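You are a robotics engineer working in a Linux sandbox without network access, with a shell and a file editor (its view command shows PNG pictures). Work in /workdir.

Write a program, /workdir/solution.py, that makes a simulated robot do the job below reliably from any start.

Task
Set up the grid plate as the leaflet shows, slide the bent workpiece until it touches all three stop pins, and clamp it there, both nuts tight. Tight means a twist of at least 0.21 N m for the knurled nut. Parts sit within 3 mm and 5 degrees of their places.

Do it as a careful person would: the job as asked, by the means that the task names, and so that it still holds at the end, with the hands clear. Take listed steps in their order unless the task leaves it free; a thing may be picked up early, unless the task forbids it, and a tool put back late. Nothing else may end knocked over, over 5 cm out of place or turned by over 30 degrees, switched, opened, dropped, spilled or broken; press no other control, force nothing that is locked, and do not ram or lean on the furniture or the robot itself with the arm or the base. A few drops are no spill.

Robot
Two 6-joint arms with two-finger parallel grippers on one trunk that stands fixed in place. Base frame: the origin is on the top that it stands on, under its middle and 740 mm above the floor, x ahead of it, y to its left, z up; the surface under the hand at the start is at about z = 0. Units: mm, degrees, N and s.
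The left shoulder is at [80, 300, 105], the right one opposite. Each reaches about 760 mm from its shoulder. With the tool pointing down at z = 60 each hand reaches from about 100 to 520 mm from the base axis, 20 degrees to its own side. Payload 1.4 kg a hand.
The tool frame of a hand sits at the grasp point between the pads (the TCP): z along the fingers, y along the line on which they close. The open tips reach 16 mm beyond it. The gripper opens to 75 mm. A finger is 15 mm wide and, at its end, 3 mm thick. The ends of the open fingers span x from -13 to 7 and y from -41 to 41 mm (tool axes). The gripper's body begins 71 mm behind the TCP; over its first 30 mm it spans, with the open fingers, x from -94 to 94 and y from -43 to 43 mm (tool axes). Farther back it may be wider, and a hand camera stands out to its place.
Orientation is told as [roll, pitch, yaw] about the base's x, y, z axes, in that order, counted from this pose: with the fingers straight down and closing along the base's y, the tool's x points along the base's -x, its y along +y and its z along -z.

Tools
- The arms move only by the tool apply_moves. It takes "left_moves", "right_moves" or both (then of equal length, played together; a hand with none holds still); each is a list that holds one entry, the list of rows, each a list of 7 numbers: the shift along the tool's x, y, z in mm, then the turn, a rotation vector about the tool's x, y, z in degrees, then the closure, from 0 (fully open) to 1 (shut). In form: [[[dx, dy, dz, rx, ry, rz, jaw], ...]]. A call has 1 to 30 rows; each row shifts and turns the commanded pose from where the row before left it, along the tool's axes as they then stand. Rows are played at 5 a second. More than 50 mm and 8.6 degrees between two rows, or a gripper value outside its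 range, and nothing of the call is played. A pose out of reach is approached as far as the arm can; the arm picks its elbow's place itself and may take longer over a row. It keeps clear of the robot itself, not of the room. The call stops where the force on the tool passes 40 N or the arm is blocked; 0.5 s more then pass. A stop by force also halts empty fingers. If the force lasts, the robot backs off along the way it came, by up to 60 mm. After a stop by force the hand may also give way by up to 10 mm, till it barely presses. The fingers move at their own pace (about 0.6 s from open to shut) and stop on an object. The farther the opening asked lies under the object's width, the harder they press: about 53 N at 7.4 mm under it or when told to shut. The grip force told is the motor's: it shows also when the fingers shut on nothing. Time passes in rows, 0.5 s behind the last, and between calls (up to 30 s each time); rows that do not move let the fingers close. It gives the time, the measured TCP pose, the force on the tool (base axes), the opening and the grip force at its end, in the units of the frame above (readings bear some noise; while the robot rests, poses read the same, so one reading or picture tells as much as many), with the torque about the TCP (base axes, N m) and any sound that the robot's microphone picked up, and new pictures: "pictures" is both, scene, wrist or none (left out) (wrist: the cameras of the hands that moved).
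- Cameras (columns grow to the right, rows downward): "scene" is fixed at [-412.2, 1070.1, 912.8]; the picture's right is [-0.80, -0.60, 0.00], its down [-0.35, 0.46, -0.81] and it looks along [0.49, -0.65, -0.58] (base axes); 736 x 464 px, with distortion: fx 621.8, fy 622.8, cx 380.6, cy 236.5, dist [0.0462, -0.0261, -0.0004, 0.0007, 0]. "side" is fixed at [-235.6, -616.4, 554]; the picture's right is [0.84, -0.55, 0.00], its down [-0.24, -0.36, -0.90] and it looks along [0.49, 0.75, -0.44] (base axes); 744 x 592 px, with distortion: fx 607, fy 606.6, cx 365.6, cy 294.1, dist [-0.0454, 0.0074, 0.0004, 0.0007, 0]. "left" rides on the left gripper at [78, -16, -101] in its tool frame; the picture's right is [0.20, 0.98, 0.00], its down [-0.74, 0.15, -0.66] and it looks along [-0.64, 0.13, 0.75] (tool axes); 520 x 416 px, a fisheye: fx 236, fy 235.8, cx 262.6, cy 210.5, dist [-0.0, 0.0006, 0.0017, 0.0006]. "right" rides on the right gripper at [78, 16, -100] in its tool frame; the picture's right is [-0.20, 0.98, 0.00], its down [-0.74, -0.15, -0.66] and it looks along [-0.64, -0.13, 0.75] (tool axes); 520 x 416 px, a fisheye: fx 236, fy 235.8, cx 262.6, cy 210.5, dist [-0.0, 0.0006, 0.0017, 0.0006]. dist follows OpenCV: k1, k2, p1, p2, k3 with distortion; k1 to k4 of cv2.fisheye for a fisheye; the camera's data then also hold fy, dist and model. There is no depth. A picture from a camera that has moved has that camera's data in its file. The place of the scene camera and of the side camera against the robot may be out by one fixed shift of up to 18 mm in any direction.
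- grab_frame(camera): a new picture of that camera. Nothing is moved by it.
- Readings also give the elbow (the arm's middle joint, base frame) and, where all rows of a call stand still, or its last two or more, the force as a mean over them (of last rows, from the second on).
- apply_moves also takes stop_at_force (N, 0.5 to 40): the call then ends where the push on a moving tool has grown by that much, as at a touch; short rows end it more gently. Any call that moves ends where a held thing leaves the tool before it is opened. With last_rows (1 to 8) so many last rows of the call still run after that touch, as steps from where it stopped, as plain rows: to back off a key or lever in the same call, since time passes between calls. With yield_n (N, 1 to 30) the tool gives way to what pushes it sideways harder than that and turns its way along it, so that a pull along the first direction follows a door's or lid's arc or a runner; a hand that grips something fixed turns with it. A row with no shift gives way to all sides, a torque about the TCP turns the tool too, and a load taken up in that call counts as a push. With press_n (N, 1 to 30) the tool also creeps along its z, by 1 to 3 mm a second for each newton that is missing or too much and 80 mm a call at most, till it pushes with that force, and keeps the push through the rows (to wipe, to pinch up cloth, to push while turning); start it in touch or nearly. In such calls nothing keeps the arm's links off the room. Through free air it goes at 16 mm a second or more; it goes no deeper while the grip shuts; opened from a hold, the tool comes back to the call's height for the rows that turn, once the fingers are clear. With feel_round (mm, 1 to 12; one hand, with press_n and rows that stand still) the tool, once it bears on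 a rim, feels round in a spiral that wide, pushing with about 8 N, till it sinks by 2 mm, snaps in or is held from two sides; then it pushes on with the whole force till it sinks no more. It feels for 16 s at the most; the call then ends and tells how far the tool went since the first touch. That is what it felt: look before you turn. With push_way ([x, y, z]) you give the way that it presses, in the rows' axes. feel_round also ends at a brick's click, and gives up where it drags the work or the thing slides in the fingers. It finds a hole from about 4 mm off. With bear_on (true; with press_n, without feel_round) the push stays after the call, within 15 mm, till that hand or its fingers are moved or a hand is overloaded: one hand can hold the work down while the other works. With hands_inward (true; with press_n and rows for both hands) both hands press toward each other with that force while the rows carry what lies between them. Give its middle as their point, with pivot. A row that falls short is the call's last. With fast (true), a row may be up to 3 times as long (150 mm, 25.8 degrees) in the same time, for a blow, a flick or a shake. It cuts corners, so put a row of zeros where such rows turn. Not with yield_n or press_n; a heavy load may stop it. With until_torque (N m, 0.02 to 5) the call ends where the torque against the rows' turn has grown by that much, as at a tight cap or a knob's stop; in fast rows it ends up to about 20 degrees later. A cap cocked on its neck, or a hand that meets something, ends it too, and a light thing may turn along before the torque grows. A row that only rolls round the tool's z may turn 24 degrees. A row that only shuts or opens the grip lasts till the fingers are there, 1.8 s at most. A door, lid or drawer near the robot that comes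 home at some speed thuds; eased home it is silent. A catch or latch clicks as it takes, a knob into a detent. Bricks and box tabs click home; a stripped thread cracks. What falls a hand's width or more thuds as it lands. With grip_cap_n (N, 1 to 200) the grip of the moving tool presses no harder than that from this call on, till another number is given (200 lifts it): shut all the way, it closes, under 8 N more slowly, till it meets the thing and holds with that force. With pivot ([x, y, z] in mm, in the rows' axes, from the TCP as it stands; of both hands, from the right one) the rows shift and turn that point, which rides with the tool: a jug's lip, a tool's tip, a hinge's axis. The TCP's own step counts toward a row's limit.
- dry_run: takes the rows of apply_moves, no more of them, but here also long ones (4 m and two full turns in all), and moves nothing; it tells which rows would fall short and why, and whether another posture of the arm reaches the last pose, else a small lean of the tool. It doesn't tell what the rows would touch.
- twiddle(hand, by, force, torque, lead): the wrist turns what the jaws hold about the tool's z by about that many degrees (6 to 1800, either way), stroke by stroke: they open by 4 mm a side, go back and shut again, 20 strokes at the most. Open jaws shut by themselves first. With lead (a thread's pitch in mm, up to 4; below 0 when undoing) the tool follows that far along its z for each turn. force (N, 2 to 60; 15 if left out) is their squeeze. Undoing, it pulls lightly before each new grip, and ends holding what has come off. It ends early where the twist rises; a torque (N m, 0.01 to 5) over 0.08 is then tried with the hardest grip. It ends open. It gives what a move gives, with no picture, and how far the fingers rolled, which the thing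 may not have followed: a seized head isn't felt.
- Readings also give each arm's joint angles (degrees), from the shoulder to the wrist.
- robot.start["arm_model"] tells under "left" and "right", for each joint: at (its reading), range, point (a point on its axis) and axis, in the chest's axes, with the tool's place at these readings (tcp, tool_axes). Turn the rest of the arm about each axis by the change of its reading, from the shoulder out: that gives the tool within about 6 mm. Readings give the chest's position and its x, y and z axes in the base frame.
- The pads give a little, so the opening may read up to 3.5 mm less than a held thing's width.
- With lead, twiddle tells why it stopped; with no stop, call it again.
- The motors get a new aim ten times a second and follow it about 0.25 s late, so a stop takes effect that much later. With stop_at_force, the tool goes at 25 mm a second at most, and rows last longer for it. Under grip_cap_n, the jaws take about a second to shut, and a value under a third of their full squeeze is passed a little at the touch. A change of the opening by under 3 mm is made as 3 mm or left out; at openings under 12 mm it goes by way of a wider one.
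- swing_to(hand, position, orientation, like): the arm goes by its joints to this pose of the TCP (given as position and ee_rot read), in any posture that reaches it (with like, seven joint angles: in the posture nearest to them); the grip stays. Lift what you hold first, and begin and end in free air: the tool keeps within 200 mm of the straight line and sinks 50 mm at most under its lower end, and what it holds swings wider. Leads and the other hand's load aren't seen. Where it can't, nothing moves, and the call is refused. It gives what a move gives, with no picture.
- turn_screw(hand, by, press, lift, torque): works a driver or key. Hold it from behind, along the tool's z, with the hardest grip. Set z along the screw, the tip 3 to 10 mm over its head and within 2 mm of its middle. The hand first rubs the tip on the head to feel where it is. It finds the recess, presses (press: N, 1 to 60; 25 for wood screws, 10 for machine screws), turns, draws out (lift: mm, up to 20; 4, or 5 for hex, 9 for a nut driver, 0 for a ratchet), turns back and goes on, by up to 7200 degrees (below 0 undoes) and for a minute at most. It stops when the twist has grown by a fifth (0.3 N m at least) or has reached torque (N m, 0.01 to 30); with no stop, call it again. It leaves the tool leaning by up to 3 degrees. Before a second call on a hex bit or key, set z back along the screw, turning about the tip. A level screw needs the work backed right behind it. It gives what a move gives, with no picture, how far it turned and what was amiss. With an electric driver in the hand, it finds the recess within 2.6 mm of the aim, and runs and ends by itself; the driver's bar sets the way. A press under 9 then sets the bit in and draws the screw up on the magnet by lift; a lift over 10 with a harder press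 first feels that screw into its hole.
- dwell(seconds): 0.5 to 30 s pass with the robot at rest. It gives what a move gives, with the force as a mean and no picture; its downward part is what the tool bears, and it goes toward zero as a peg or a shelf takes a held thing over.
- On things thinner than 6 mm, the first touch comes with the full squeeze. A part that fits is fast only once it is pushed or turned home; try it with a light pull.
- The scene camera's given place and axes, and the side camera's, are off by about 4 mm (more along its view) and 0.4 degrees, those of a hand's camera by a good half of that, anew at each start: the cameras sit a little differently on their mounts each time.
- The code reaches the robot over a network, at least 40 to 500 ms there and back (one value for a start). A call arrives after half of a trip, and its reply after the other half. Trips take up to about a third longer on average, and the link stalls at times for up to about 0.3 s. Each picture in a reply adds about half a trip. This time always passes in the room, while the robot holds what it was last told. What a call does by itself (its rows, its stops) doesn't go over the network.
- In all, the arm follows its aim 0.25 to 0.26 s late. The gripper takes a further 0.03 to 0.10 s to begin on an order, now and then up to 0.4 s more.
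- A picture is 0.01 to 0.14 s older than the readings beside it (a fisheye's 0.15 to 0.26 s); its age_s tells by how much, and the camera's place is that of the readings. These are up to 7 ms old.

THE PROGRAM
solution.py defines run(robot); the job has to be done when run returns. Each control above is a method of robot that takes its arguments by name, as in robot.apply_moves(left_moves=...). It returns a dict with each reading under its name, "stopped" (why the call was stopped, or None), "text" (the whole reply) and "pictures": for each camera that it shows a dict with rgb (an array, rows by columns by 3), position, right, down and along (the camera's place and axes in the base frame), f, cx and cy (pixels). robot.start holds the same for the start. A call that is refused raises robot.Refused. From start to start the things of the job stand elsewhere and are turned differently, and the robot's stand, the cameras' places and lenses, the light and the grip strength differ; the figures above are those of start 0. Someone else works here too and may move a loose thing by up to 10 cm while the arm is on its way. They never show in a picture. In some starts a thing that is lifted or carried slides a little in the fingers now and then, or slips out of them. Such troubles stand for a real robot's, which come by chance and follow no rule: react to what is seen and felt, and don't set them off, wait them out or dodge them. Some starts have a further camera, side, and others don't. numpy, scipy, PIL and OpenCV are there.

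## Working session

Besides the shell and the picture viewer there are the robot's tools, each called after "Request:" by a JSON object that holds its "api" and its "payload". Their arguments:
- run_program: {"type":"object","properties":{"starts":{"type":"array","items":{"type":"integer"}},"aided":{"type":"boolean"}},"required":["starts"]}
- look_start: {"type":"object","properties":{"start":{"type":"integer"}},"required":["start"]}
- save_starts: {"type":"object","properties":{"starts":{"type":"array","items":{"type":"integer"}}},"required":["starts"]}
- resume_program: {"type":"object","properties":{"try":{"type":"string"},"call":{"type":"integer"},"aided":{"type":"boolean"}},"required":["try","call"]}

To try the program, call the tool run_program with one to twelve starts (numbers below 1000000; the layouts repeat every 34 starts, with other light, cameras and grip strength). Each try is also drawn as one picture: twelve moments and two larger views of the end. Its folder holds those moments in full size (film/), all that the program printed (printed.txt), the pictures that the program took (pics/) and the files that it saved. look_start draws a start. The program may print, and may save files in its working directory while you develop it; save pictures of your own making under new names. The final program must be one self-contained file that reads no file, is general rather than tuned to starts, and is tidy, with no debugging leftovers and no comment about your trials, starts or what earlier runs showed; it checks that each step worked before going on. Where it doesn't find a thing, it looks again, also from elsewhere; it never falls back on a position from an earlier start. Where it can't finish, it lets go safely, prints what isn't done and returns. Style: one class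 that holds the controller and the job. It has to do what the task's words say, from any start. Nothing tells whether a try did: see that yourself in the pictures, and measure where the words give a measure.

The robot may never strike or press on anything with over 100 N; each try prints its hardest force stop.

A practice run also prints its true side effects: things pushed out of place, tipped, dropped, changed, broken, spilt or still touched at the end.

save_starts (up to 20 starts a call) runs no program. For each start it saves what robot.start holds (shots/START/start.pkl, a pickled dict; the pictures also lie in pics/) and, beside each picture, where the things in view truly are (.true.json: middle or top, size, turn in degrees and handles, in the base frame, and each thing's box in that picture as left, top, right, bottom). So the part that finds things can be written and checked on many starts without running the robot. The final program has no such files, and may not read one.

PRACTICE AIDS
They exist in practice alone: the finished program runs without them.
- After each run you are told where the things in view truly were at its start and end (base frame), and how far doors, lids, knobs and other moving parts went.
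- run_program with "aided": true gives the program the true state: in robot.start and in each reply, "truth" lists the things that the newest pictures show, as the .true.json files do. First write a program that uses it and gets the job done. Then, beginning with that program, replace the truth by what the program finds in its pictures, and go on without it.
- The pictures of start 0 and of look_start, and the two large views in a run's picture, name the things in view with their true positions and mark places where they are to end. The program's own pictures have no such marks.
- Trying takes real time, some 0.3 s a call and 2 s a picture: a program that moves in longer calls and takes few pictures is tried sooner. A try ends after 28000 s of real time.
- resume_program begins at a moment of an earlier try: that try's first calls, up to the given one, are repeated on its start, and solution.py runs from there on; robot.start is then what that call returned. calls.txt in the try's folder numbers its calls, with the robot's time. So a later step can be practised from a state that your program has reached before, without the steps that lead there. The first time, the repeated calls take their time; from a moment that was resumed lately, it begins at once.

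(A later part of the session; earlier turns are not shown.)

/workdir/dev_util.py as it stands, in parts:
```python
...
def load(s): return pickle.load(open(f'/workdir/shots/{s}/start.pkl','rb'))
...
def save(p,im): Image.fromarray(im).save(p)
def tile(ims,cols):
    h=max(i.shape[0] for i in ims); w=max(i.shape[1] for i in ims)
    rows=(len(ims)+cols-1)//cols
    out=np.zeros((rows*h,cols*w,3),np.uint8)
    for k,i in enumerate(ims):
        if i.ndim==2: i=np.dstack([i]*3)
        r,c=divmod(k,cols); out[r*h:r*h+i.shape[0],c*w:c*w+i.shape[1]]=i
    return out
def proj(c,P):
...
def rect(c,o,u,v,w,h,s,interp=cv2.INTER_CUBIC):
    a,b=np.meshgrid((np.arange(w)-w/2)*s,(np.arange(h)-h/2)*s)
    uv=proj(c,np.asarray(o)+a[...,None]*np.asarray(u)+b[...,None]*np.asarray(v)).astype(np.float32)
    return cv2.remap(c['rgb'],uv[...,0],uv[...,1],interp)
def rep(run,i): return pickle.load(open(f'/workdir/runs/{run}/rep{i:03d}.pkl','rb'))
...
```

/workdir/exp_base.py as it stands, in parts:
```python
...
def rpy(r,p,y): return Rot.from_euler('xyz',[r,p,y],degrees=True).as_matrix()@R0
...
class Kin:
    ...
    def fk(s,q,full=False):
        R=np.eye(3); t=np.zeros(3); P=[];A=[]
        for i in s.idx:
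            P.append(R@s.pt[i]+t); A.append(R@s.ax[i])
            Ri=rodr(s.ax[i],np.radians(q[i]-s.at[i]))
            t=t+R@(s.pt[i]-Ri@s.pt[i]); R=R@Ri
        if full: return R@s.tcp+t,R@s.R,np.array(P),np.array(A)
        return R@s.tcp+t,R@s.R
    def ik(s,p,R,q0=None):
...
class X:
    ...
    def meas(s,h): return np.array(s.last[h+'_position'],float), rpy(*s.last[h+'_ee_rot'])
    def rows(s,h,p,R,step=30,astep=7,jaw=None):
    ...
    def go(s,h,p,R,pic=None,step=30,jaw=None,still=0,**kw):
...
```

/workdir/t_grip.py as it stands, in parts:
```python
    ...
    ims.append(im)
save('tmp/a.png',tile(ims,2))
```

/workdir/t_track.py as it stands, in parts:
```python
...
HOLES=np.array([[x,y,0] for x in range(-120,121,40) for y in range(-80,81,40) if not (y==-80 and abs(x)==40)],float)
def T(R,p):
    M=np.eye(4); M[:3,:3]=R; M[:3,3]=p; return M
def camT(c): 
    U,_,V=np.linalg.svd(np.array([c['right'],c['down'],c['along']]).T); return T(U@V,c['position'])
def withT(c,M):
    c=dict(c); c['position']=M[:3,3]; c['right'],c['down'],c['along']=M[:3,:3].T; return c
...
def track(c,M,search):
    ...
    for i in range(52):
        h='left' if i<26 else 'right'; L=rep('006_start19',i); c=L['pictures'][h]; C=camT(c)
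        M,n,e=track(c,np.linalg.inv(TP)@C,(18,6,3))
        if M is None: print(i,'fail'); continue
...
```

```bash
cd /workdir; sed -i 's/M,n,e=track(c,np.linalg.inv(TP)@C,(18,6,3))/C0=C if h=="left" else T(Rot.from_rotvec([-5,.7,.7],degrees=True).as_matrix()@C[:3,:3],C[:3,3]+[9,-7,-4]); M,n,e=track(c,np.linalg.inv(TP)@C0,(15,6,3))/' t_track.py; python3 t_track.py | tail -26 | cut -c1-100 | head -8
cat > t_model.py <<'E'
from t_track import *
D=pickle.load(open('tmp/cal19.pkl','rb')); st=load(19)
TP=T(Rot.from_euler('z',-90,degrees=True).as_matrix(),[310,80,18])
def E(x): return T(Rot.from_rotvec(x[3:6],degrees=True).as_matrix(),x[:3])
for h in ('left','right'):
    k=Kin(st['arm_model'][h],np.array(st['chest position'])); d=[x for x in D if x[0]==h and x[2]>=15]
    print(h,'fk vs reading',np.array([k.fk(x[7])[0]-x[6][:3,3] for x in d]).std(0).round(2))
    def FK(q): p,R=k.fk(q); return T(R,p)
    def q7(x): q=np.zeros(7); q[k.idx]=x; return q
    def grav(q):
        p,R,P,A=k.fk(q,True); pts=[(P[1]+P[2])/2,(P[2]+P[3])/2,P[4],P[5]+(p-P[5])*0.2]; m=[1.4,1.0,0.7,0.8]; first=[1,2,3,5]
        return np.array([sum(mm*np.dot(np.cross(c-P[j],[0,0,-9.81e-3]),A[j]) for c,mm,f in zip(pts,m,first) if f>=j) for j in range(6)])
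    G=[grav(x[7]) for x in d]
    prev=[None]+[x[7] for x in d[:-1]]
    models={
     'jointoff':(6,lambda x,r,i:FK(r[7]+q7(x))@np.linalg.inv(FK(r[7]))@r[6]),
     'base6':(6,lambda x,r,i:E(x)@r[6]),
     'base6+jo':(12,lambda x,r,i:E(x)@FK(r[7]+q7(x[6:]))@np.linalg.inv(FK(r[7]))@r[6]),
     'base6+jo+grav':(18,lambda x,r,i:E(x)@FK(r[7]+q7(x[6:12]+x[12:]*G[i]*.3))@np.linalg.inv(FK(r[7]))@r[6]),
     'jo+grav':(12,lambda x,r,i:FK(r[7]+q7(x[:6]+x[6:]*G[i]*.3))@np.linalg.inv(FK(r[7]))@r[6]),
     'jo+gain':(12,lambda x,r,i:FK(r[7]+q7(x[:6]+x[6:]*(r[7]-k.at)[k.idx]/100))@np.linalg.inv(FK(r[7]))@r[6]),
     'const':(6,lambda x,r,i:T(Rot.from_rotvec(x[3:6],degrees=True).as_matrix()@r[6][:3,:3],r[6][:3,3]+x[:3])),
     'field':(24,lambda x,r,i:(lambda y:T(Rot.from_rotvec(y[3:6],degrees=True).as_matrix()@r[6][:3,:3],r[6][:3,3]+y[:3]))(x[:6]+x[6:].reshape(6,3)@(r[6][:3,3]-[310,80,130])/100)),
    }
    for name,(n,f) in models.items():
        def res(x,raw=False):
            o=[]
            for i,r in enumerate(d):
                W=f(x[6:],r,i)@np.linalg.inv(r[6])@r[5]@E(x[:6]); Wm=TP@r[4]
                o.append(np.r_[W[:3,3]-Wm[:3,3],Rot.from_matrix(W[:3,:3]@Wm[:3,:3].T).as_rotvec(degrees=True)*3])
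            return np.array(o) if raw else np.r_[np.ravel(o),x[:3]*.3,x[3:6]*2,x[6:]*0.02]
        s=least_squares(res,np.zeros(n+6)); e=res(s.x,True).std(0)/[1,1,1,3,3,3]
        print(name,e.round(2),'cam',s.x[:6].round(1),'x',s.x[6:].round(1))
E
python3 t_model.py
```

```text
26 30 0.27 dcam [ 9.  -6.8 -2.2] dtcp [  9.  -14.2 -11.1] drot [-5.2 -0.2  0.2]
27 27 0.4 dcam [ 7.2 -4.4 -4.7] dtcp [  4.6 -12.  -10.5] drot [-5.1  0.8  1.2]
28 28 0.41 dcam [ 7.7 -8.5 -6. ] dtcp [  7.4 -14.3 -16. ] drot [-5.2  0.   0.1]
29 30 0.45 dcam [ 7.2 -7.2 -3.8] dtcp [  5.6 -13.6 -11.9] drot [-5.1  0.3  0.8]
30 26 0.31 dcam [ 9.6 -5.3 -7.2] dtcp [ 10.3 -13.9 -16.8] drot [-5.7 -0.7  0.2]
31 30 0.37 dcam [ 9.7 -7.  -1.5] dtcp [  9.9 -14.1  -8.2] drot [-5.2 -0.9  0.8]
32 30 0.32 dcam [ 6.  -5.2 -1.6] dtcp [  2.7 -10.7  -9.5] drot [-4.3  1.4  0.8]
33 23 0.25 dcam [11.3 -5.5 -1. ] dtcp [  9.8 -14.2  -9.6] drot [-5.7  0.3  0.7]
left fk vs reading [0.25 0.17 0.2 ]
jointoff [1.31 1.45 0.99 0.2  0.28 0.22] cam [1.9 0.8 1.6 0.1 0.2 0. ] x [ 0.1  1.4 -0.5  0.9  1.9 -2.8]
base6 [1.32 1.37 1.6  0.27 0.47 0.22] cam [ 7.9  2.1  0.9  0.4 -1.4  2.1] x [ 2.5  9.  -9.4  2.2 -0.1 -0.2]
base6+jo [1.05 0.89 0.66 0.17 0.3  0.2 ] cam [2.  2.1 0.6 0.  0.2 0. ] x [  0.7   0.2 -13.2   0.4  -0.8  -1.4  -1.3   0.2  -0.4   2.4   1.1  -2.7]
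base6+jo+grav [1.03 0.89 0.64 0.18 0.29 0.2 ] cam [2.  1.9 0.7 0.  0.2 0. ] x [  0.7   0.2 -13.6   0.5  -0.7  -1.4  -1.2   0.3  -1.2   2.3   1.1  -2.8
   0.   -0.    0.4   1.6  -0.1 -14. ]
jo+grav [1.33 1.38 0.8  0.23 0.25 0.22] cam [1.9 0.3 2.  0.1 0.2 0. ] x [ 0.1  1.9 -4.4  1.   1.9 -2.8  0.  -0.2  2.4 -0.1 -0.1 -9.8]
jo+gain [1.04 0.89 0.89 0.23 0.25 0.25] cam [2.  2.2 0.9 0.1 0.2 0. ] x [ 1.2  1.3 -0.1  0.5  1.9 -2.8 -2.6 -1.2 -0.3  0.  -0.1 -0. ]
const [1.32 1.31 1.84 0.26 0.47 0.22] cam [ 7.1  2.1  0.5  0.3 -1.   1.6] x [ 2.5  3.6 -6.2  2.4  0.  -0.9]
field [0.99 0.74 1.21 0.24 0.25 0.19] cam [ 6.9  0.8  2.1  0.2 -0.9  1.5] x [ 2.4  3.8 -4.2  2.5  0.  -1.  -2.7 -1.8 -0.6 -1.1 -2.2  0.   1.1  1.9
  0.7  0.2 -0.2  0.1 -0.1  0.7  0.1 -0.2 -0.1  0.3]
right fk vs reading [0.18 0.18 0.28]
jointoff [1.3  2.03 2.14 0.34 0.36 0.22] cam [ 1.2 -0.1  3.6  0.2  0.1  0. ] x [-1.2  1.9 -1.   3.5  2.  -2.3]
base6 [1.76 2.15 3.68 0.42 0.65 0.25] cam [-1.8 -0.3  2.5  0.9  0.3 -0.6] x [  6.2 -23.6  -4.   -4.1   0.3   0.1]
base6+jo [1.11 0.64 0.63 0.23 0.26 0.19] cam [ 0.3  1.1  2.8  0.1 -0.1 -0.1] x [  2.1  -3.3 -11.   -0.3  -0.8   3.   -2.6  -0.    0.4   4.3   1.3  -0.7]
base6+jo+grav [1.07 0.7  0.61 0.21 0.2  0.17] cam [ 0.3 -0.5  4.1  0.1 -0.1 -0.1] x [ 1.8 -1.4 -7.   0.4 -1.4  3.4 -3.   0.3  0.7  4.2  1.3 -0.7  0.   0.1
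 -0.1  1.8  6.7 22. ]
jo+grav [1.2  1.99 1.52 0.47 0.28 0.22] cam [ 0.9 -1.2  4.7  0.2  0.  -0. ] x [-1.2  2.4 -7.8  3.9  2.  -2.2  0.  -0.2  3.9 -0.1  2.5 -3. ]
jo+gain [1.45 1.44 1.34 0.44 0.38 0.25] cam [1.1 0.3 3.9 0.  0.1 0. ] x [ 0.2  2.  -1.2  3.8  2.1 -2.2 -2.4  0.   2.1  1.4 -1.1  0.2]
const [1.49 1.59 2.74 0.33 0.64 0.25] cam [-0.5 -1.3  3.   0.6  0.  -0.5] x [  6.8 -14.6  -6.9  -4.5   0.6   0.4]
field [1.2  1.05 2.55 0.27 0.32 0.23] cam [-0.5 -1.2  3.4  0.5 -0.1 -0.4] x [  6.3 -14.8  -7.8  -4.8   0.9   0.4  -3.1   1.6  -1.7   2.3  -1.6   0.5
   1.2  -2.5  -1.8   0.1  -0.4  -0.4   1.4  -0.4   0.   -0.1  -0.3  -0.2]
```

```bash
cd /workdir; cat > t_holes.py <<'E'
from t_track import *
D=pickle.load(open('tmp/cal19.pkl','rb')); rows=[]
d=sorted(D,key=lambda x:x[4][2,3])
for r in d[:3]+[x for x in d if x[0]=='right'][:3]:
    c=withT(rep('006_start19',r[1])['pictures'][r[0]],r[4]); print(r[0],r[4][:3,3].round())
    dist=np.linalg.norm(HOLES-r[4][:3,3],axis=1); u=proj(c,HOLES); ok=(u[:,1]>10)&(u[:,1]<200)
    idx=[i for i in np.argsort(dist) if ok[i]][:20:2]
    for i in idx+[idx[-1]]*(10-len(idx)):
        im=rect(c,HOLES[i],[1,0,0],[0,-1,0],140,140,0.15).copy()
        for rr in (5,6.5):
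            for a in np.arange(0,6.28,0.39): im[int(70+rr/0.15*np.sin(a)),int(70+rr/.15*np.cos(a))]=(255,0,0)
        rows.append(im)
save('tmp/a.png',tile(rows,10))
E
python3 t_holes.py
```

```text
left [-73. -26. 122.]
right [125. -41. 122.]
right [199. -20. 134.]
right [125. -41. 122.]
right [199. -20. 134.]
right [ 160. -122.  134.]
```

View /workdir/tmp/a.png

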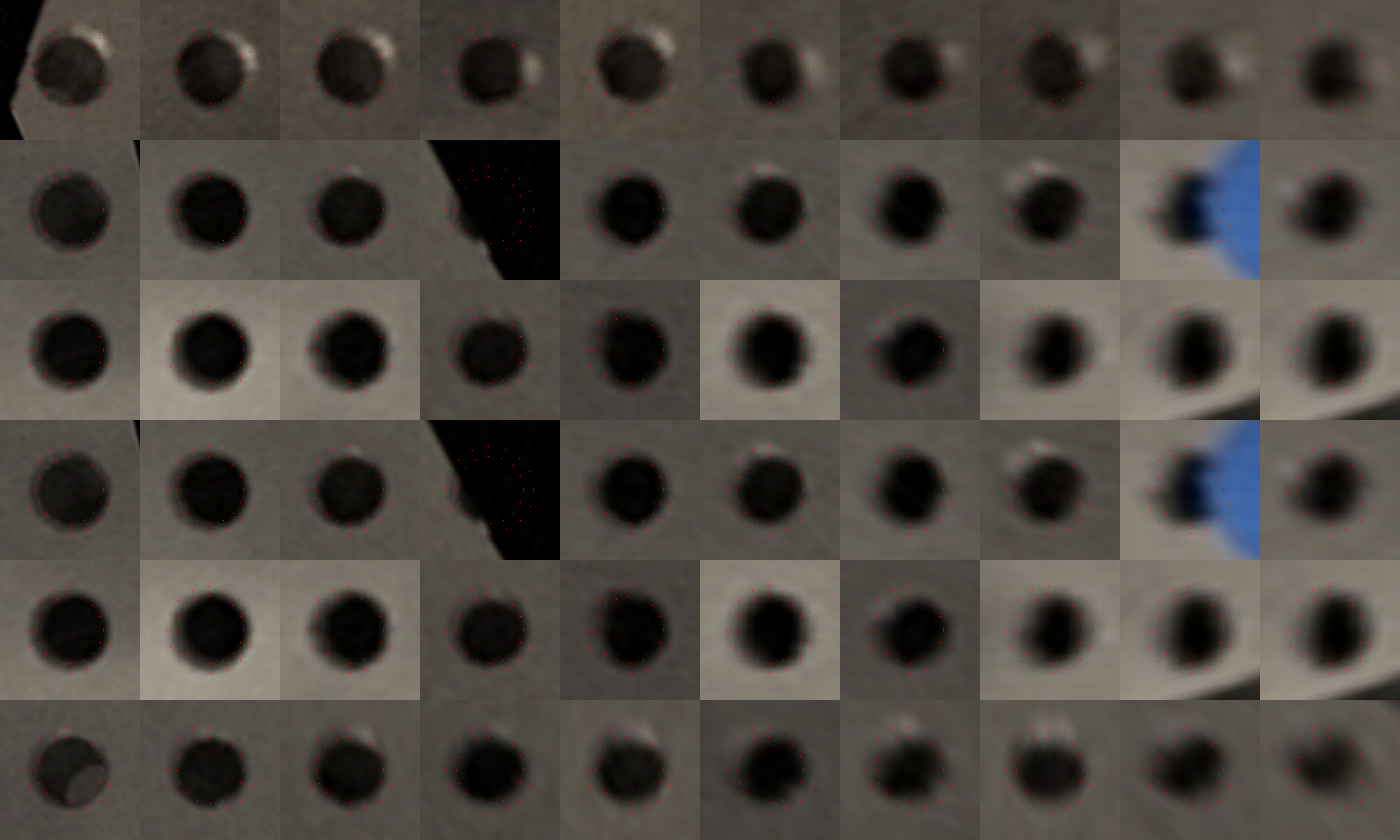

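```bash
cd /workdir; cat > t_model2.py <<'E'
from t_track import *
D=pickle.load(open('tmp/cal19.pkl','rb')); st=load(19)
def E(x): return T(Rot.from_rotvec(x[3:6],degrees=True).as_matrix(),x[:3])
K={h:Kin(st['arm_model'][h],np.array(st['chest position'])) for h in ('left','right')}
def q7(x): return np.array([x[0],x[1],0,x[2],x[3],x[4],x[5]])
def grav(k,q):
    p,R,P,A=k.fk(q,True); pts=[(P[1]+P[2])/2,(P[2]+P[3])/2,P[4],P[5]+(p-P[5])*0.2]; m=[1.4,1.0,0.7,0.8]; first=[1,2,3,5]
    return np.array([sum(mm*np.dot(np.cross(c-P[j],[0,0,-9.81e-3]),A[j]) for c,mm,f in zip(pts,m,first) if f>=j) for j in range(6)])
rows=[]
for i,r in enumerate(D):
    if r[2]<15: continue
    k=K[r[0]]; p,R,P,A=k.fk(r[7],True); C=r[5]; 
    J=np.vstack([np.cross(A,C[:3,3]-P).T*np.pi/180,A.T])
    sg=np.sign((r[7]-D[i-1][7])[k.idx])*(np.abs(r[7]-D[i-1][7])[k.idx]>1) if i%26 else np.zeros(6)
    F=np.array(r[8]);Tq=np.array(r[9]); tau=np.cross(A,p-P)@F/1000+A@Tq
    rows.append(dict(h=r[0],k=k,q=r[7],C=C,M=r[4],J=J,sg=sg,G=grav(k,r[7]),tau=tau,P=P,A=A,p=p))
def run(name,terms,scale=False,links=False):
    nt=len(terms); na=6+6*nt+(6 if links else 0)
    def res(x,raw=False):
        o=[]; TP=T(Rot.from_euler('z',-90+x[3],degrees=True).as_matrix(),x[:3]+[310,80,18])
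        for r in rows:
            y=x[5:5+na] if r['h']=='left' else x[5+na:]
            dq=sum(y[6+6*j:12+6*j]*t(r) for j,t in enumerate(terms))
            p0,R0_=r['k'].fk(r['q']); p1,R1=r['k'].fk(r['q']+q7(dq))
            W=T(R1,p1)@np.linalg.inv(T(R0_,p0))@r['C']@E(y[:6]); M=r['M'].copy(); M[:3,3]*=1+x[4]*0.01*scale; Wm=TP@M
            if links:
                l=y[-6:]; P=r['P']; u=lambda v:v/np.linalg.norm(v)
                W[:3,3]+=l[0]*u(P[2]-P[1])+l[1]*u(P[3]-P[2])+l[2]*u(P[4]-P[3])+l[3:]
            d=Rot.from_matrix(W[:3,:3]@Wm[:3,:3].T).as_rotvec(degrees=True)
            pv=TP[:3,3]; dp=(W@np.linalg.inv(Wm)@np.r_[r['p'],1])[:3]-r['p']
            o.append(np.r_[dp,d*3])
        return np.array(o) if raw else np.r_[np.ravel(o),x*0.05]
    s=least_squares(res,np.zeros(5+2*na)); e=res(s.x,True).std(0)/[1,1,1,3,3,3]
    print(name,e.round(2),'plate',s.x[:5].round(1)); print('  L',s.x[5:5+na].round(2).tolist()); print('  R',s.x[5+na:].round(2).tolist())
one=lambda r:1
run('jo',[one]); run('jo+scale',[one],True); run('jo+links',[one],False,True)
run('jo+grav',[one,lambda r:r['G']]); run('jo+bl',[one,lambda r:r['sg']]); run('jo+tau',[one,lambda r:r['tau']])
run('jo+grav+bl+links',[one,lambda r:r['G'],lambda r:r['sg']],False,True)
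E
python3 t_model2.py
```

```text
jo [1.29 1.04 0.95 0.23 0.27 0.21] plate [-8.8 -2.5  6.9 -0.8  0. ]
  L [-2.97, 1.98, -0.12, 0.05, 1.76, -1.67, 1.36, 0.36, -0.24, 1.69, 1.79, -4.68]
  R [1.57, 0.88, 2.4, 0.16, -0.34, 0.27, -0.21, 0.39, -0.15, 4.2, 2.16, -1.0]
jo+scale [1.27 0.82 1.04 0.23 0.27 0.21] plate [-8.  -2.2  4.7 -0.8  0.9]
  L [-2.72, 1.79, -1.04, 0.07, 1.68, -1.61, 1.22, 0.43, -0.09, 1.44, 1.81, -4.7]
  R [0.35, 0.77, 1.6, 0.16, 0.0, -0.11, -0.29, 0.4, 0.07, 3.97, 2.15, -0.59]
jo+links [0.91 0.76 0.9  0.22 0.27 0.21] plate [ 2.1 -3.2 13.  -1.5  0. ]
  L [-0.96, 3.4, -0.6, 0.09, 1.1, -0.99, 1.62, 0.54, -0.8, 2.02, 1.86, -4.13, -1.51, -4.17, -6.21, 16.56, -4.0, -0.41]
  R [-5.1, 0.81, 3.69, 0.12, 1.77, -2.09, -1.32, 0.32, -0.37, 4.52, 2.16, 1.74, 1.06, 1.43, -4.86, 4.79, 5.42, 0.9]
jo+grav [1.22 0.99 0.87 0.23 0.27 0.21] plate [-8.7 -1.4  5.5 -0.7  0. ]
  L [-2.72, 1.08, 1.05, 0.12, 1.69, -1.6, 1.2, -0.17, -1.39, 1.56, 1.79, -4.6, 0.0, 0.04, 0.26, 0.3, 0.52, -2.3]
  R [3.13, -0.95, 4.2, 0.2, -0.9, 0.82, -0.14, 0.52, -3.31, 4.3, 2.11, -1.87, 0.0, 0.01, 0.48, 0.42, 0.64, 2.48]
jo+bl [0.82 0.77 0.87 0.23 0.25 0.12] plate [-8.1 -2.4  9.4 -0.8  0. ]
  L [-3.54, 2.06, 0.02, 0.11, 1.92, -1.86, 1.27, 0.42, -0.93, 2.27, 1.8, -5.05, -0.21, 0.07, 0.06, -0.05, -0.1, -0.09]
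  R [3.13, 2.11, 1.88, 0.11, -0.84, 0.88, -0.24, 0.53, -0.61, 4.58, 2.19, -1.81, -0.22, -0.02, 0.06, -0.0, -0.12, 0.01]
jo+tau [1.07 1.01 0.79 0.23 0.27 0.16] plate [-8.7 -2.5  8.6 -0.8  0. ]
  L [-3.38, 2.26, -0.61, 0.1, 1.82, -1.76, 1.33, 0.38, -0.55, 1.93, 1.79, -4.85, 0.37, -0.07, 0.07, -0.15, 0.53, -0.28]
  R [4.57, 1.16, 2.56, 0.15, -1.26, 1.31, -0.22, 0.38, -0.55, 4.59, 2.17, -2.39, 0.28, 0.22, -0.15, 0.09, 0.38, 0.11]
jo+grav+bl+links [0.61 0.56 0.8  0.2  0.23 0.12] plate [-5.8 -2.9 18.  -1.6  0. ]
  L [-1.73, 2.94, -0.23, 0.14, 1.33, -1.25, 1.77, 0.92, -0.22, 2.59, 1.86, -4.48, 0.0, -0.02, -0.29, 0.19, 0.27, -3.79, -0.15, 0.08, 0.11, -0.02, -0.07, -0.1, -1.31, -3.0, -7.31, 8.0, -1.89, 1.46]
  R [-1.27, 0.88, 3.61, 0.09, 0.53, -0.77, -1.3, -0.91, -0.55, 4.42, 2.15, 0.06, 0.0, 0.08, 0.11, 0.58, 0.41, -2.35, -0.19, 0.0, 0.04, 0.02, -0.13, -0.02, -0.57, 2.37, -0.13, -3.66, 4.91, 8.99]
```

```bash
cd /workdir; cat exp_base.py > solution.py; cat >> solution.py <<'E'
def run(robot):
    x=X(robot); h='left'; log=[]
    az=-35; R=rpy(0,0,az); p=np.array([300.,130,95])
    x.go(h,[330,280,120],rpy(0,-5,0)); x.go(h,p+[0,0,20],R); x.go(h,p,R)
    for ax in (1,0,2):
        for d in [1.5]*5+[-1.5]*9+[1.5]*4:
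            p=p+R[:,ax]*d
            x.go(h,p,R,pic='wrist',still=1); log.append((ax,p,R))
    pickle.dump(log,open('log.pkl','wb'))
    x.go(h,[300,200,130],rpy(0,0,0)); x.go(h,[300,500,130],rpy(0,0,30))
    base=np.array([300.,600,0]); az=np.degrees(np.arctan2(300,240))
    out=[]
    for tilt in (0,15,25,35,45,55,-25,-40,-50,-60,-70):
        R=Rot.from_euler('z',az+90 if 0 else az-90,degrees=True).as_matrix()@rpy(0,tilt,0)
        x.go(h,base+[0,0,110],R,jaw=0.7)
        x.go(h,base+[0,0,85 if abs(tilt)>44 else 60],R)
        r=robot.apply_moves(left_moves=[[[*(R.T@[0,0,-4.]),0,0,0,0.7]]*22],stop_at_force=5,pictures='none'); x.last=r
        print('TOUCH',tilt,r['stopped'],r['left_position'],r['left_ee_rot'],r['left_wrist_force'],r['left_wrist_torque']); out.append((tilt,r))
        r=robot.apply_moves(left_moves=[[[0,0,0,0,0,0,0.7]]*2],pictures='none'); print(' rest',r['left_position'],r['left_ee_rot'],r['left_wrist_force'])
        x.last=r; x.cmd[h]=x.meas(h); x.go(h,base+[0,0,110],R)
    print(out[0][1]['text'])
    pickle.dump(out,open('touch.pkl','wb'))
E
```

```text
(no output)
```

Request:
{"api": "run_program", "payload": {"starts": [19]}}

```text
start 19: the program ran to its end; ended at 146 s after 104 calls; force stops 0; side effects: none; picture: runs/007_start19/film.png
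truly, at the start (base frame, mm): rest pad middle [270.0, 120.0, 23.0], turned 124.0 degrees; rest pad middle [133.0, 387.0, 15.0], turned 147.0 degrees; rest pad middle [144.0, 83.0, 15.0], turned -62.0 degrees; stop pin middle [475.0, 229.0, 28.0], turned 92.0 degrees; stop pin middle [98.0, 112.0, 28.0], turned -145.0 degrees; stop pin middle [188.0, 454.0, 28.0], turned -88.0 degrees; bent steel workpiece middle [380.0, -177.0, 17.0], turned -173.0 degrees; spacer sleeve middle [198.0, -213.0, 9.0], turned -110.0 degrees; clamp strap middle [110.0, -165.0, 5.0], turned 137.0 degrees; spacer sleeve middle [266.0, -137.0, 9.0], turned -84.0 degrees; clamp strap middle [353.0, -308.0, 5.0], turned 134.0 degrees; knurled nut middle [151.0, -300.0, 9.0], turned 123.0 degrees; knurled nut middle [281.0, -282.0, 9.0], turned -172.0 degrees; parts bin middle [640.0, -420.0, 63.0], turned -87.0 degrees; rubber mallet middle [680.0, 520.0, 29.0], turned -82.0 degrees; leaflet middle [617.0, 16.0, 133.0], turned -88.0 degrees
truly, at the end (base frame, mm): rest pad middle [270.0, 120.0, 23.0], turned 124.0 degrees; rest pad middle [133.0, 387.0, 15.0], turned 147.0 degrees; rest pad middle [144.0, 83.0, 15.0], turned -62.0 degrees; stop pin middle [475.0, 229.0, 28.0], turned 92.0 degrees; stop pin middle [98.0, 112.0, 28.0], turned -145.0 degrees; stop pin middle [188.0, 454.0, 28.0], turned -88.0 degrees; bent steel workpiece middle [380.0, -177.0, 17.0], turned -173.0 degrees; spacer sleeve middle [198.0, -213.0, 9.0], turned -110.0 degrees; clamp strap middle [110.0, -165.0, 5.0], turned 137.0 degrees; spacer sleeve middle [266.0, -137.0, 9.0], turned -84.0 degrees; clamp strap middle [353.0, -308.0, 5.0], turned 134.0 degrees; knurled nut middle [151.0, -300.0, 9.0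], turned 123.0 degrees; knurled nut middle [281.0, -282.0, 9.0], turned -172.0 degrees; parts bin middle [640.0, -420.0, 63.0], turned -87.0 degrees; leaflet middle [617.0, 16.0, 133.0], turned -88.0 degrees; rubber mallet middle [680.0, 520.0, 29.0], turned -82.0 degrees
.86598083e+01] [ -65.8   33.5    0.    71.    88.    42.1 -111.9] 20.95710554927963
UNREACHABLE [300. 600. 110.] [ 3.18055468e-15 -6.00000000e+01 -3.86598083e+01] [ -69.1   39.1    0.    66.7   88.    34.1 -118. ] 58.91410389864106
UNREACHABLE [300. 600.  85.] [ 3.18055468e-15 -6.00000000e+01 -3.86598083e+01] [ -69.    39.6    0.    72.4   88.    34.2 -118. ] 29.45859075821737
TOUCH -60 stopped in row 4 (left hand): the force on the tool changed by as much as was asked; the commanded pose now lies on the row's line, as far along as the tool got [299.9, 600.8, 20.2] [0.5, -49.9, -39.1] [-0.6, -6.1, -0.6] [0.06, 0.04, 0.04]
 rest [300.1, 600.7, 20.3] [0.5, -49.9, -39.1] [-0.8, -1.5, 1.3]
UNREACHABLE [300. 600. 110.] [ 3.18055468e-15 -6.00000000e+01 -3.86598083e+01] [ -69.1   39.1    0.    66.7   88.    34.1 -118. ] 58.91410389864085
UNREACHABLE [300. 600. 110.] [ 3.18055468e-15 -7.00000000e+01 -3.86598083e+01] [ -72.    47.7    0.    57.6   88.    25.9 -118. ] 104.51241574242111
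UNREACHABLE [300. 600.  85.] [ 3.18055468e-15 -7.00000000e+01 -3.86598083e+01] [ -71.9   47.8    0.    65.    88.    26.5 -118. ] 73.34724278729514
TOUCH -70 stopped in row 4 (left hand): the force on the tool changed by as much as was asked; the commanded pose now lies on the row's line, as far along as the tool got [299.6, 599.9, 20.8] [0.2, -50.0, -38.9] [0.0, -1.0, -0.3] [-0.02, -0.01, 0.01]
 rest [299.6, 599.9, 20.7] [0.2, -50.0, -38.9] [-0.1, -2.4, -0.6]
UNREACHABLE [300. 600. 110.] [ 3.18055468e-15 -7.00000000e+01 -3.86598083e+01] [ -72.    47.7    0.    57.6   88.    25.9 -118. ] 104.5124157424197
t: 77.4
left_position: [301.1, 600.7, 19.8]
left_ee_rot: [0.7, 0.1, -38.5]
left_wrist_force: [-1.5, -1.1, -0.9]
left_wrist_torque: [0.0, -0.04, 0.02]
left_width: 22.7
left_gripper_force: 0.0
left_joint angles: [-44.7, 28.3, 0.0, 93.3, 57.7, 90.2, -83.1]
left_elbow: [163.0, 401.9, 337.1]
right_position: [399.1, -295.0, 118.9]
right_ee_rot: [0.4, 1.4, -0.2]
right_wrist_force: [-0.2, -0.2, -0.3]
right_wrist_torque: [0.0, 0.0, 0.01]
right_width: 75.0
right_gripper_force: 0.0
right_joint angles: [0.5, 26.3, 0.0, 73.7, 81.3, 89.6, 0.7]
right_elbow: [197.0, -299.0, 342.0]
left joints allow a turn about the tool's z of: [30.0, -210.0]
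chest position: [0.1, 0.0, 105.2]
chest axes: [[1.0, 0.0, 0.0], [0.0, 1.0, 0.0], [0.0, 0.0, 1.0]]
stopped in row 14 (left hand): the force on the tool changed by as much as was asked; the commanded pose now lies on the row's line, as far along as the tool got
```

```bash
cd /workdir; grep -A1 "TOUCH" runs/007_start19/printed.txt | sed 's/stopped in row \([0-9]*\) (left hand).*tool got/row \1/' | grep -v "^--" | cut -c1-200; grep -c UNREACH runs/007_start19/printed.txt; cat > t_steps.py <<'E'
from t_track import *
TP=T(Rot.from_euler('z',-90,degrees=True).as_matrix(),[310,80,18]); log=pickle.load(open('runs/007_start19/log.pkl','rb'))
k=Kin(load(19)['arm_model']['left'],np.array(load(19)['chest position'])); W0=None
for i,(ax,p,R) in enumerate(log):
    L=rep('007_start19',i); c=L['pictures']['left']; C=camT(c)
    C0=T(Rot.from_rotvec([2.7,0,-2.7],degrees=True).as_matrix()@C[:3,:3],C[:3,3]+[8,3,-3])
    M,n,e=track(c,np.linalg.inv(TP)@C0,(10,4,3)); Tt=T(rpy(*L['left_ee_rot']),L['left_position']); Wt=TP@M@np.linalg.inv(C)@Tt
    if W0 is None: W0=Wt[:3,3]-Tt[:3,3]; p0=log[0][1]
    qc,_=k.ik(p,R,L['left_joint angles']); qm,_=k.ik(Tt[:3,3],Tt[:3,:3],qc)
    print(ax,'cmd',(R.T@(p-p0)).round(1),'read',(R.T@(Tt[:3,3]-p0)).round(1),'true',(R.T@(Wt[:3,3]-W0-p0)).round(1),'dq',(qm-qc)[k.idx].round(2))
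E
python3 t_steps.py
```

```text
TOUCH 0 row 14 [301.1, 600.7, 19.8] [0.7, 0.1, -38.5] [-1.5, -1.1, -0.9] [0.0, -0.04, 0.02]
 rest [301.3, 600.7, 19.9] [0.7, 0.1, -38.5] [0.3, 0.6, 0.1]
TOUCH 15 row 13 [299.4, 600.4, 20.3] [-0.1, 14.7, -39.0] [-2.2, -1.2, 0.4] [-0.01, -0.08, -0.01]
 rest [299.3, 600.5, 20.4] [-0.1, 14.7, -38.9] [-2.1, -1.1, 0.0]
TOUCH 25 row 15 [299.1, 600.4, 19.8] [-0.5, 25.0, -38.8] [-2.2, -0.7, 0.5] [-0.08, -0.09, -0.03]
 rest [298.9, 600.6, 19.8] [-0.4, 25.0, -38.7] [-0.2, -0.1, 0.0]
TOUCH 35 row 14 [298.8, 599.1, 19.2] [-0.3, 35.0, -38.8] [-1.9, -1.2, 0.4] [0.01, 0.02, -0.02]
 rest [298.7, 599.2, 19.2] [-0.3, 35.1, -38.8] [0.6, 0.7, 0.7]
TOUCH 45 row 18 [300.5, 600.8, 31.1] [0.9, 44.9, -37.8] [-0.9, 0.2, 0.7] [-0.06, -0.08, 0.0]
 rest [300.9, 600.5, 31.1] [0.8, 44.9, -37.9] [1.1, 1.3, 0.3]
TOUCH 55 row 3 [301.0, 600.5, 80.9] [-1.0, 54.4, -39.6] [4.9, 2.2, -0.4] [-0.02, -0.03, 0.02]
 rest [301.0, 600.0, 81.1] [-0.8, 54.5, -39.3] [2.5, 0.4, -0.1]
TOUCH -25 row 14 [299.1, 600.2, 22.6] [0.6, -24.0, -39.1] [1.2, 2.4, 1.6] [-0.08, 0.01, 0.01]
 rest [298.3, 599.8, 22.4] [0.3, -24.0, -38.9] [-0.4, -1.4, 0.4]
TOUCH -40 row 13 [300.0, 602.2, 21.8] [0.4, -39.6, -38.9] [-0.3, -0.1, 0.1] [0.06, 0.04, -0.02]
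 rest [300.0, 602.2, 21.8] [0.4, -39.6, -38.9] [0.1, -0.5, -0.1]
TOUCH -50 row 19 [299.1, 600.6, 20.8] [0.0, -49.5, -38.7] [-0.8, -2.0, -0.7] [-0.01, 0.0, 0.03]
 rest [299.3, 600.8, 21.0] [0.1, -49.7, -38.8] [0.4, -1.5, -0.5]
TOUCH -60 row 4 [299.9, 600.8, 20.2] [0.5, -49.9, -39.1] [-0.6, -6.1, -0.6] [0.06, 0.04, 0.04]
 rest [300.1, 600.7, 20.3] [0.5, -49.9, -39.1] [-0.8, -1.5, 1.3]
TOUCH -70 row 4 [299.6, 599.9, 20.8] [0.2, -50.0, -38.9] [0.0, -1.0, -0.3] [-0.02, -0.01, 0.01]
 rest [299.6, 599.9, 20.7] [0.2, -50.0, -38.9] [-0.1, -2.4, -0.6]
10
1 cmd [0. 0. 0.] read [ 0.  -1.1 -5.7] true [ 0.  -1.1 -5.7] dq [ 0.02 -0.68 -0.55  0.62 -0.19  0.62]
1 cmd [0.  1.5 0. ] read [-0.4 -0.6 -5.5] true [-0.2 -1.  -5.8] dq [ 0.26 -0.59 -0.61  0.6  -0.1   0.66]
1 cmd [0. 3. 0.] read [-0.4 -0.3 -5.4] true [-0.3 -0.8 -5.7] dq [ 0.47 -0.59 -0.59  0.58 -0.1   0.77]
1 cmd [0.  4.5 0. ] read [-0.3  1.7 -4.5] true [-0.1  0.7 -4.6] dq [ 0.39 -0.58 -0.4   0.38 -0.1   0.69]
1 cmd [0. 6. 0.] read [-0.   3.2 -4. ] true [ 0.3  2.5 -4. ] dq [ 0.39 -0.64 -0.2   0.25 -0.1   0.69]
1 cmd [0.  4.5 0. ] read [ 0.1  3.2 -4.2] true [ 0.2  2.5 -4. ] dq [ 0.13 -0.58 -0.31  0.39 -0.1   0.43]
1 cmd [0. 3. 0.] read [-0.3  2.3 -4.2] true [ 0.1  2.4 -4.4] dq [ 0.05 -0.58 -0.33  0.31 -0.1   0.25]
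1 cmd [0.  1.5 0. ] read [-0.3  1.5 -4. ] true [ 0.2  2.3 -4.3] dq [-0.07 -0.57 -0.29  0.26 -0.1   0.03]
1 cmd [0. 0. 0.] read [-0.4  1.3 -3.9] true [ 0.   2.6 -4.1] dq [-0.27 -0.56 -0.28  0.24 -0.1  -0.27]
1 cmd [-0.  -1.5  0. ] read [-0.4 -0.3 -3.5] true [ 0.2  1.2 -3.6] dq [-0.26 -0.46 -0.3   0.26 -0.1  -0.26]
1 cmd [-0. -3.  0.] read [-0.3 -1.4 -3.6] true [ 0.1 -0.1 -3.8] dq [-0.3  -0.57 -0.2   0.17 -0.1  -0.4 ]
1 cmd [-0.  -4.5  0. ] read [-0.  -2.9 -3.1] true [ 0.3 -1.7 -3.5] dq [-0.35 -0.53 -0.13  0.15 -0.2  -0.45]
1 cmd [-0. -6.  0.] read [ 0.1 -4.1 -2.9] true [ 0.4 -2.8 -3.1] dq [-0.4  -0.56 -0.04  0.1  -0.19 -0.5 ]
1 cmd [-0.  -7.5  0. ] read [-0.2 -5.4 -3.1] true [ 0.1 -4.1 -3.1] dq [-0.44 -0.5  -0.16  0.16 -0.19 -0.54]
1 cmd [-0. -6.  0.] read [-0.2 -5.1 -2.7] true [ 0.  -4.1 -2.7] dq [-0.23 -0.39 -0.2   0.18 -0.2  -0.33]
1 cmd [-0.  -4.5  0. ] read [-0.1 -4.3 -2.6] true [ 0.3 -3.9 -2.5] dq [-0.12 -0.49 -0.06  0.05 -0.19 -0.13]
1 cmd [-0. -3.  0.] read [-0.1 -3.9 -2.5] true [-0.1 -3.7 -2.5] dq [ 0.09 -0.41 -0.12  0.13 -0.09  0.19]
1 cmd [-0.  -1.5  0. ] read [-0.2 -3.5 -2.6] true [-0.2 -3.8 -2.5] dq [ 0.29 -0.38 -0.18  0.16 -0.1   0.39]
0 cmd [ 1.5 -1.5  0. ] read [ 0.  -3.4 -2.6] true [ 0.  -3.8 -2.5] dq [ 0.25 -0.11 -0.52  0.23 -0.1   0.35]
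0 cmd [ 3.  -1.5  0. ] read [ 2.2 -3.1 -0.3] true [ 2.  -3.4 -0.3] dq [ 0.2   0.18 -0.29  0.11 -0.1   0.4 ]
0 cmd [ 4.5 -1.5  0. ] read [ 4.6 -3.3  1.9] true [ 4.5 -3.8  2.2] dq [ 0.22  0.48 -0.08  0.1  -0.11  0.42]
0 cmd [ 6.  -1.5  0. ] read [ 5.7 -3.1  2.9] true [ 5.8 -3.3  3.2] dq [ 0.19  0.69 -0.09 -0.   -0.11  0.39]
0 cmd [ 7.5 -1.5  0. ] read [ 7.3 -3.2  2.5] true [ 7.4 -3.6  2.9] dq [ 0.22  0.65 -0.13  0.08 -0.11  0.42]
0 cmd [ 6.  -1.5  0. ] read [ 7.3 -3.2  2.6] true [ 7.4 -3.6  2.8] dq [ 0.22  0.42  0.19  0.08 -0.11  0.42]
0 cmd [ 4.5 -1.5  0. ] read [ 7.3 -3.2  2.7] true [ 7.2 -3.6  2.8] dq [ 0.21  0.12  0.59 -0.01 -0.11  0.41]
0 cmd [ 3.  -1.5  0. ] read [ 7.  -3.1  2.6] true [ 6.8 -3.4  2.8] dq [ 0.21 -0.25  1.02 -0.17 -0.11  0.41]
0 cmd [ 1.5 -1.5  0. ] read [ 5.7 -3.5  1.9] true [ 6.7 -3.6  2.7] dq [ 0.28 -0.49  1.12 -0.23 -0.1   0.38]
0 cmd [-0.  -1.5  0. ] read [ 3.9 -3.3  1. ] true [ 3.8 -3.3  0.7] dq [ 0.23 -0.82  1.26 -0.44 -0.1   0.43]
0 cmd [-1.5 -1.5  0. ] read [ 2.3 -3.1  0.8] true [ 2.4 -3.6  0.6] dq [ 0.2 -0.9  1.3 -0.5 -0.1  0.4]
0 cmd [-3.  -1.5  0. ] read [-0.2 -3.4  0.3] true [-0.4 -3.7  0.3] dq [ 0.25 -0.87  1.13 -0.55 -0.1   0.45]
0 cmd [-4.5 -1.5  0. ] read [-3.1 -2.8 -0.1] true [-3.3 -3.5 -0.1] dq [ 0.15 -0.67  0.77 -0.49 -0.1   0.35]
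0 cmd [-6.  -1.5  0. ] read [-4.4 -3.3  0.4] true [-4.5 -3.6  0.4] dq [ 0.23 -0.71  0.93 -0.62 -0.1   0.43]
0 cmd [-4.5 -1.5  0. ] read [-4.4 -3.2  0.2] true [-4.6 -3.6  0.3] dq [ 0.21 -0.4   0.48 -0.49 -0.1   0.41]
0 cmd [-3.  -1.5  0. ] read [-4.4 -3.1  0.2] true [-4.6 -3.5  0.4] dq [ 0.19 -0.16  0.16 -0.5  -0.09  0.39]
0 cmd [-1.5 -1.5  0. ] read [-4.4 -3.4  0.1] true [-4.6 -3.5  0.4] dq [ 0.25  0.17 -0.28 -0.39 -0.09  0.45]
0 cmd [-0.  -1.5  0. ] read [-2.9 -3.4  1.3] true [-3.4 -3.4  1.7] dq [ 0.24  0.57 -0.44 -0.23 -0.1   0.44]
2 cmd [-0.  -1.5  1.5] read [-2.5 -3.2  1.6] true [-2.7 -3.3  2.1] dq [ 0.2   0.46 -0.57  0.02 -0.1   0.4 ]
2 cmd [-0.  -1.5  3. ] read [ 0.7 -3.5  4.4] true [ 0.6 -3.1  4.8] dq [ 0.27  0.35 -0.03  0.18 -0.11  0.37]
2 cmd [-0.  -1.5  4.5] read [-0.  -3.4  5.5] true [-0.  -3.5  5.8] dq [ 0.25  0.4  -0.21  0.21 -0.1   0.45]
2 cmd [-0.  -1.5  6. ] read [ 0.6 -3.5  7. ] true [ 0.8 -3.4  7.4] dq [ 0.27  0.37 -0.15  0.28 -0.11  0.37]
2 cmd [-0.  -1.5  7.5] read [ 0.5 -3.3  8.6] true [ 0.6 -3.1  8.9] dq [ 0.23  0.31 -0.07  0.16 -0.11  0.43]
2 cmd [-0.  -1.5  6. ] read [ 1.  -3.3  8.7] true [ 1.  -3.3  9.1] dq [ 0.23  0.32  0.3  -0.12 -0.11  0.43]
2 cmd [-0.  -1.5  4.5] read [ 1.2 -3.1  8.5] true [ 0.7 -3.   8.8] dq [ 0.19  0.31  0.6  -0.42 -0.11  0.39]
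2 cmd [-0.  -1.5  3. ] read [ 1.6 -2.6  8.5] true [ 0.8 -2.9  9. ] dq [ 0.12  0.35  0.92 -0.67 -0.11  0.32]
2 cmd [-0.  -1.5  1.5] read [ 1.4 -2.8  7.4] true [ 1.  -3.   7.8] dq [ 0.15  0.41  0.94 -0.75 -0.11  0.35]
2 cmd [-0.  -1.5  0. ] read [ 0.8 -2.8  5.9] true [ 0.4 -3.4  6.3] dq [ 0.14  0.44  0.88 -0.82 -0.11  0.34]
2 cmd [-0.  -1.5 -1.5] read [ 0.7 -3.   4.5] true [ 0.3 -3.3  4.9] dq [ 0.17  0.55  0.78 -0.73 -0.11  0.37]
2 cmd [-0.  -1.5 -3. ] read [ 0.7 -2.9  3.1] true [ 0.3 -3.3  3.6] dq [ 0.16  0.53  0.82 -0.76 -0.11  0.36]
2 cmd [-0.  -1.5 -4.5] read [ 1.6 -2.6  2.6] true [ 1.3 -2.9  3.2] dq [ 0.12  0.54  1.08 -0.82 -0.11  0.32]
2 cmd [-0.  -1.5 -6. ] read [ 1.1 -2.7  1. ] true [ 0.4 -2.9  1.5] dq [ 0.12  0.54  1.03 -0.88 -0.11  0.32]
2 cmd [-0.  -1.5 -4.5] read [ 1.1 -2.7  0.9] true [ 0.6 -3.   1.5] dq [ 0.12  0.53  0.69 -0.52 -0.11  0.32]
2 cmd [-0.  -1.5 -3. ] read [ 0.8 -2.9  1. ] true [ 0.5 -2.8  1.4] dq [ 0.17  0.46  0.43 -0.3  -0.11  0.37]
2 cmd [-0.  -1.5 -1.5] read [ 0.6 -2.5  1.1] true [ 0.7 -2.9  1.3] dq [ 0.1   0.39  0.19 -0.08 -0.11  0.3 ]
2 cmd [-0.  -1.5  0. ] read [ 1.2 -2.4  1.9] true [ 0.9 -2.7  2. ] dq [ 0.08  0.25  0.2   0.04 -0.11  0.28]
```

```bash
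cd /workdir
cat > t_geo.py <<'E'
from t_track import *
D=pickle.load(open('tmp/cal19.pkl','rb')); ims=[]
def side(c,P,w=220,h=300,s=0.25,z0=20):
    v=c['position']-P; v[2]=0; v/=np.linalg.norm(v); u=np.cross([0,0,1],v)
    im=rect(c,P+[0,0,z0],u,[0,0,-1],w,h,s).copy(); im=(255*(im/255.)**0.7).astype(np.uint8)
    for z in range(-20,70,10):
        y=int(h/2-(z-z0)/s); cv2.line(im,(0,y),(8,y),(255,255,0)); cv2.putText(im,str(z),(9,y+4),0,0.35,(255,255,0))
    for x in range(-20,21,5): cv2.line(im,(int(w/2+x/s),h-(10 if x%10==0 else 5)),(int(w/2+x/s),h),(255,255,0))
    return im
for P in ([-40,-40,0],[-40,-80,0],[40,-80,0]):
    P=np.array(P,float); L=[]
    for r in D:
        c=withT(rep('006_start19',r[1])['pictures'][r[0]],r[4]); u=proj(c,P+[0,0,20]); d=c['position']-P
        if 20<u[1]<175 and 30<u[0]<490: L.append((np.linalg.norm(d)**2/np.hypot(d[0],d[1]),c,np.degrees(np.arctan2(d[2],np.hypot(d[0],d[1])))))
    L.sort(key=lambda x:x[0]); ims+=[side(c,P) for _,c,_ in L[:7]]; print([round(x[2]) for x in L[:7]])
save('tmp/a.png',tile(ims,7))
E
python3 t_geo.py
```

```text
[36, 44, 42, 51, 49, 54, 42]
[44, 45, 54, 60, 52, 57, 42]
[44, 53, 47, 50, 51, 46, 53]
```

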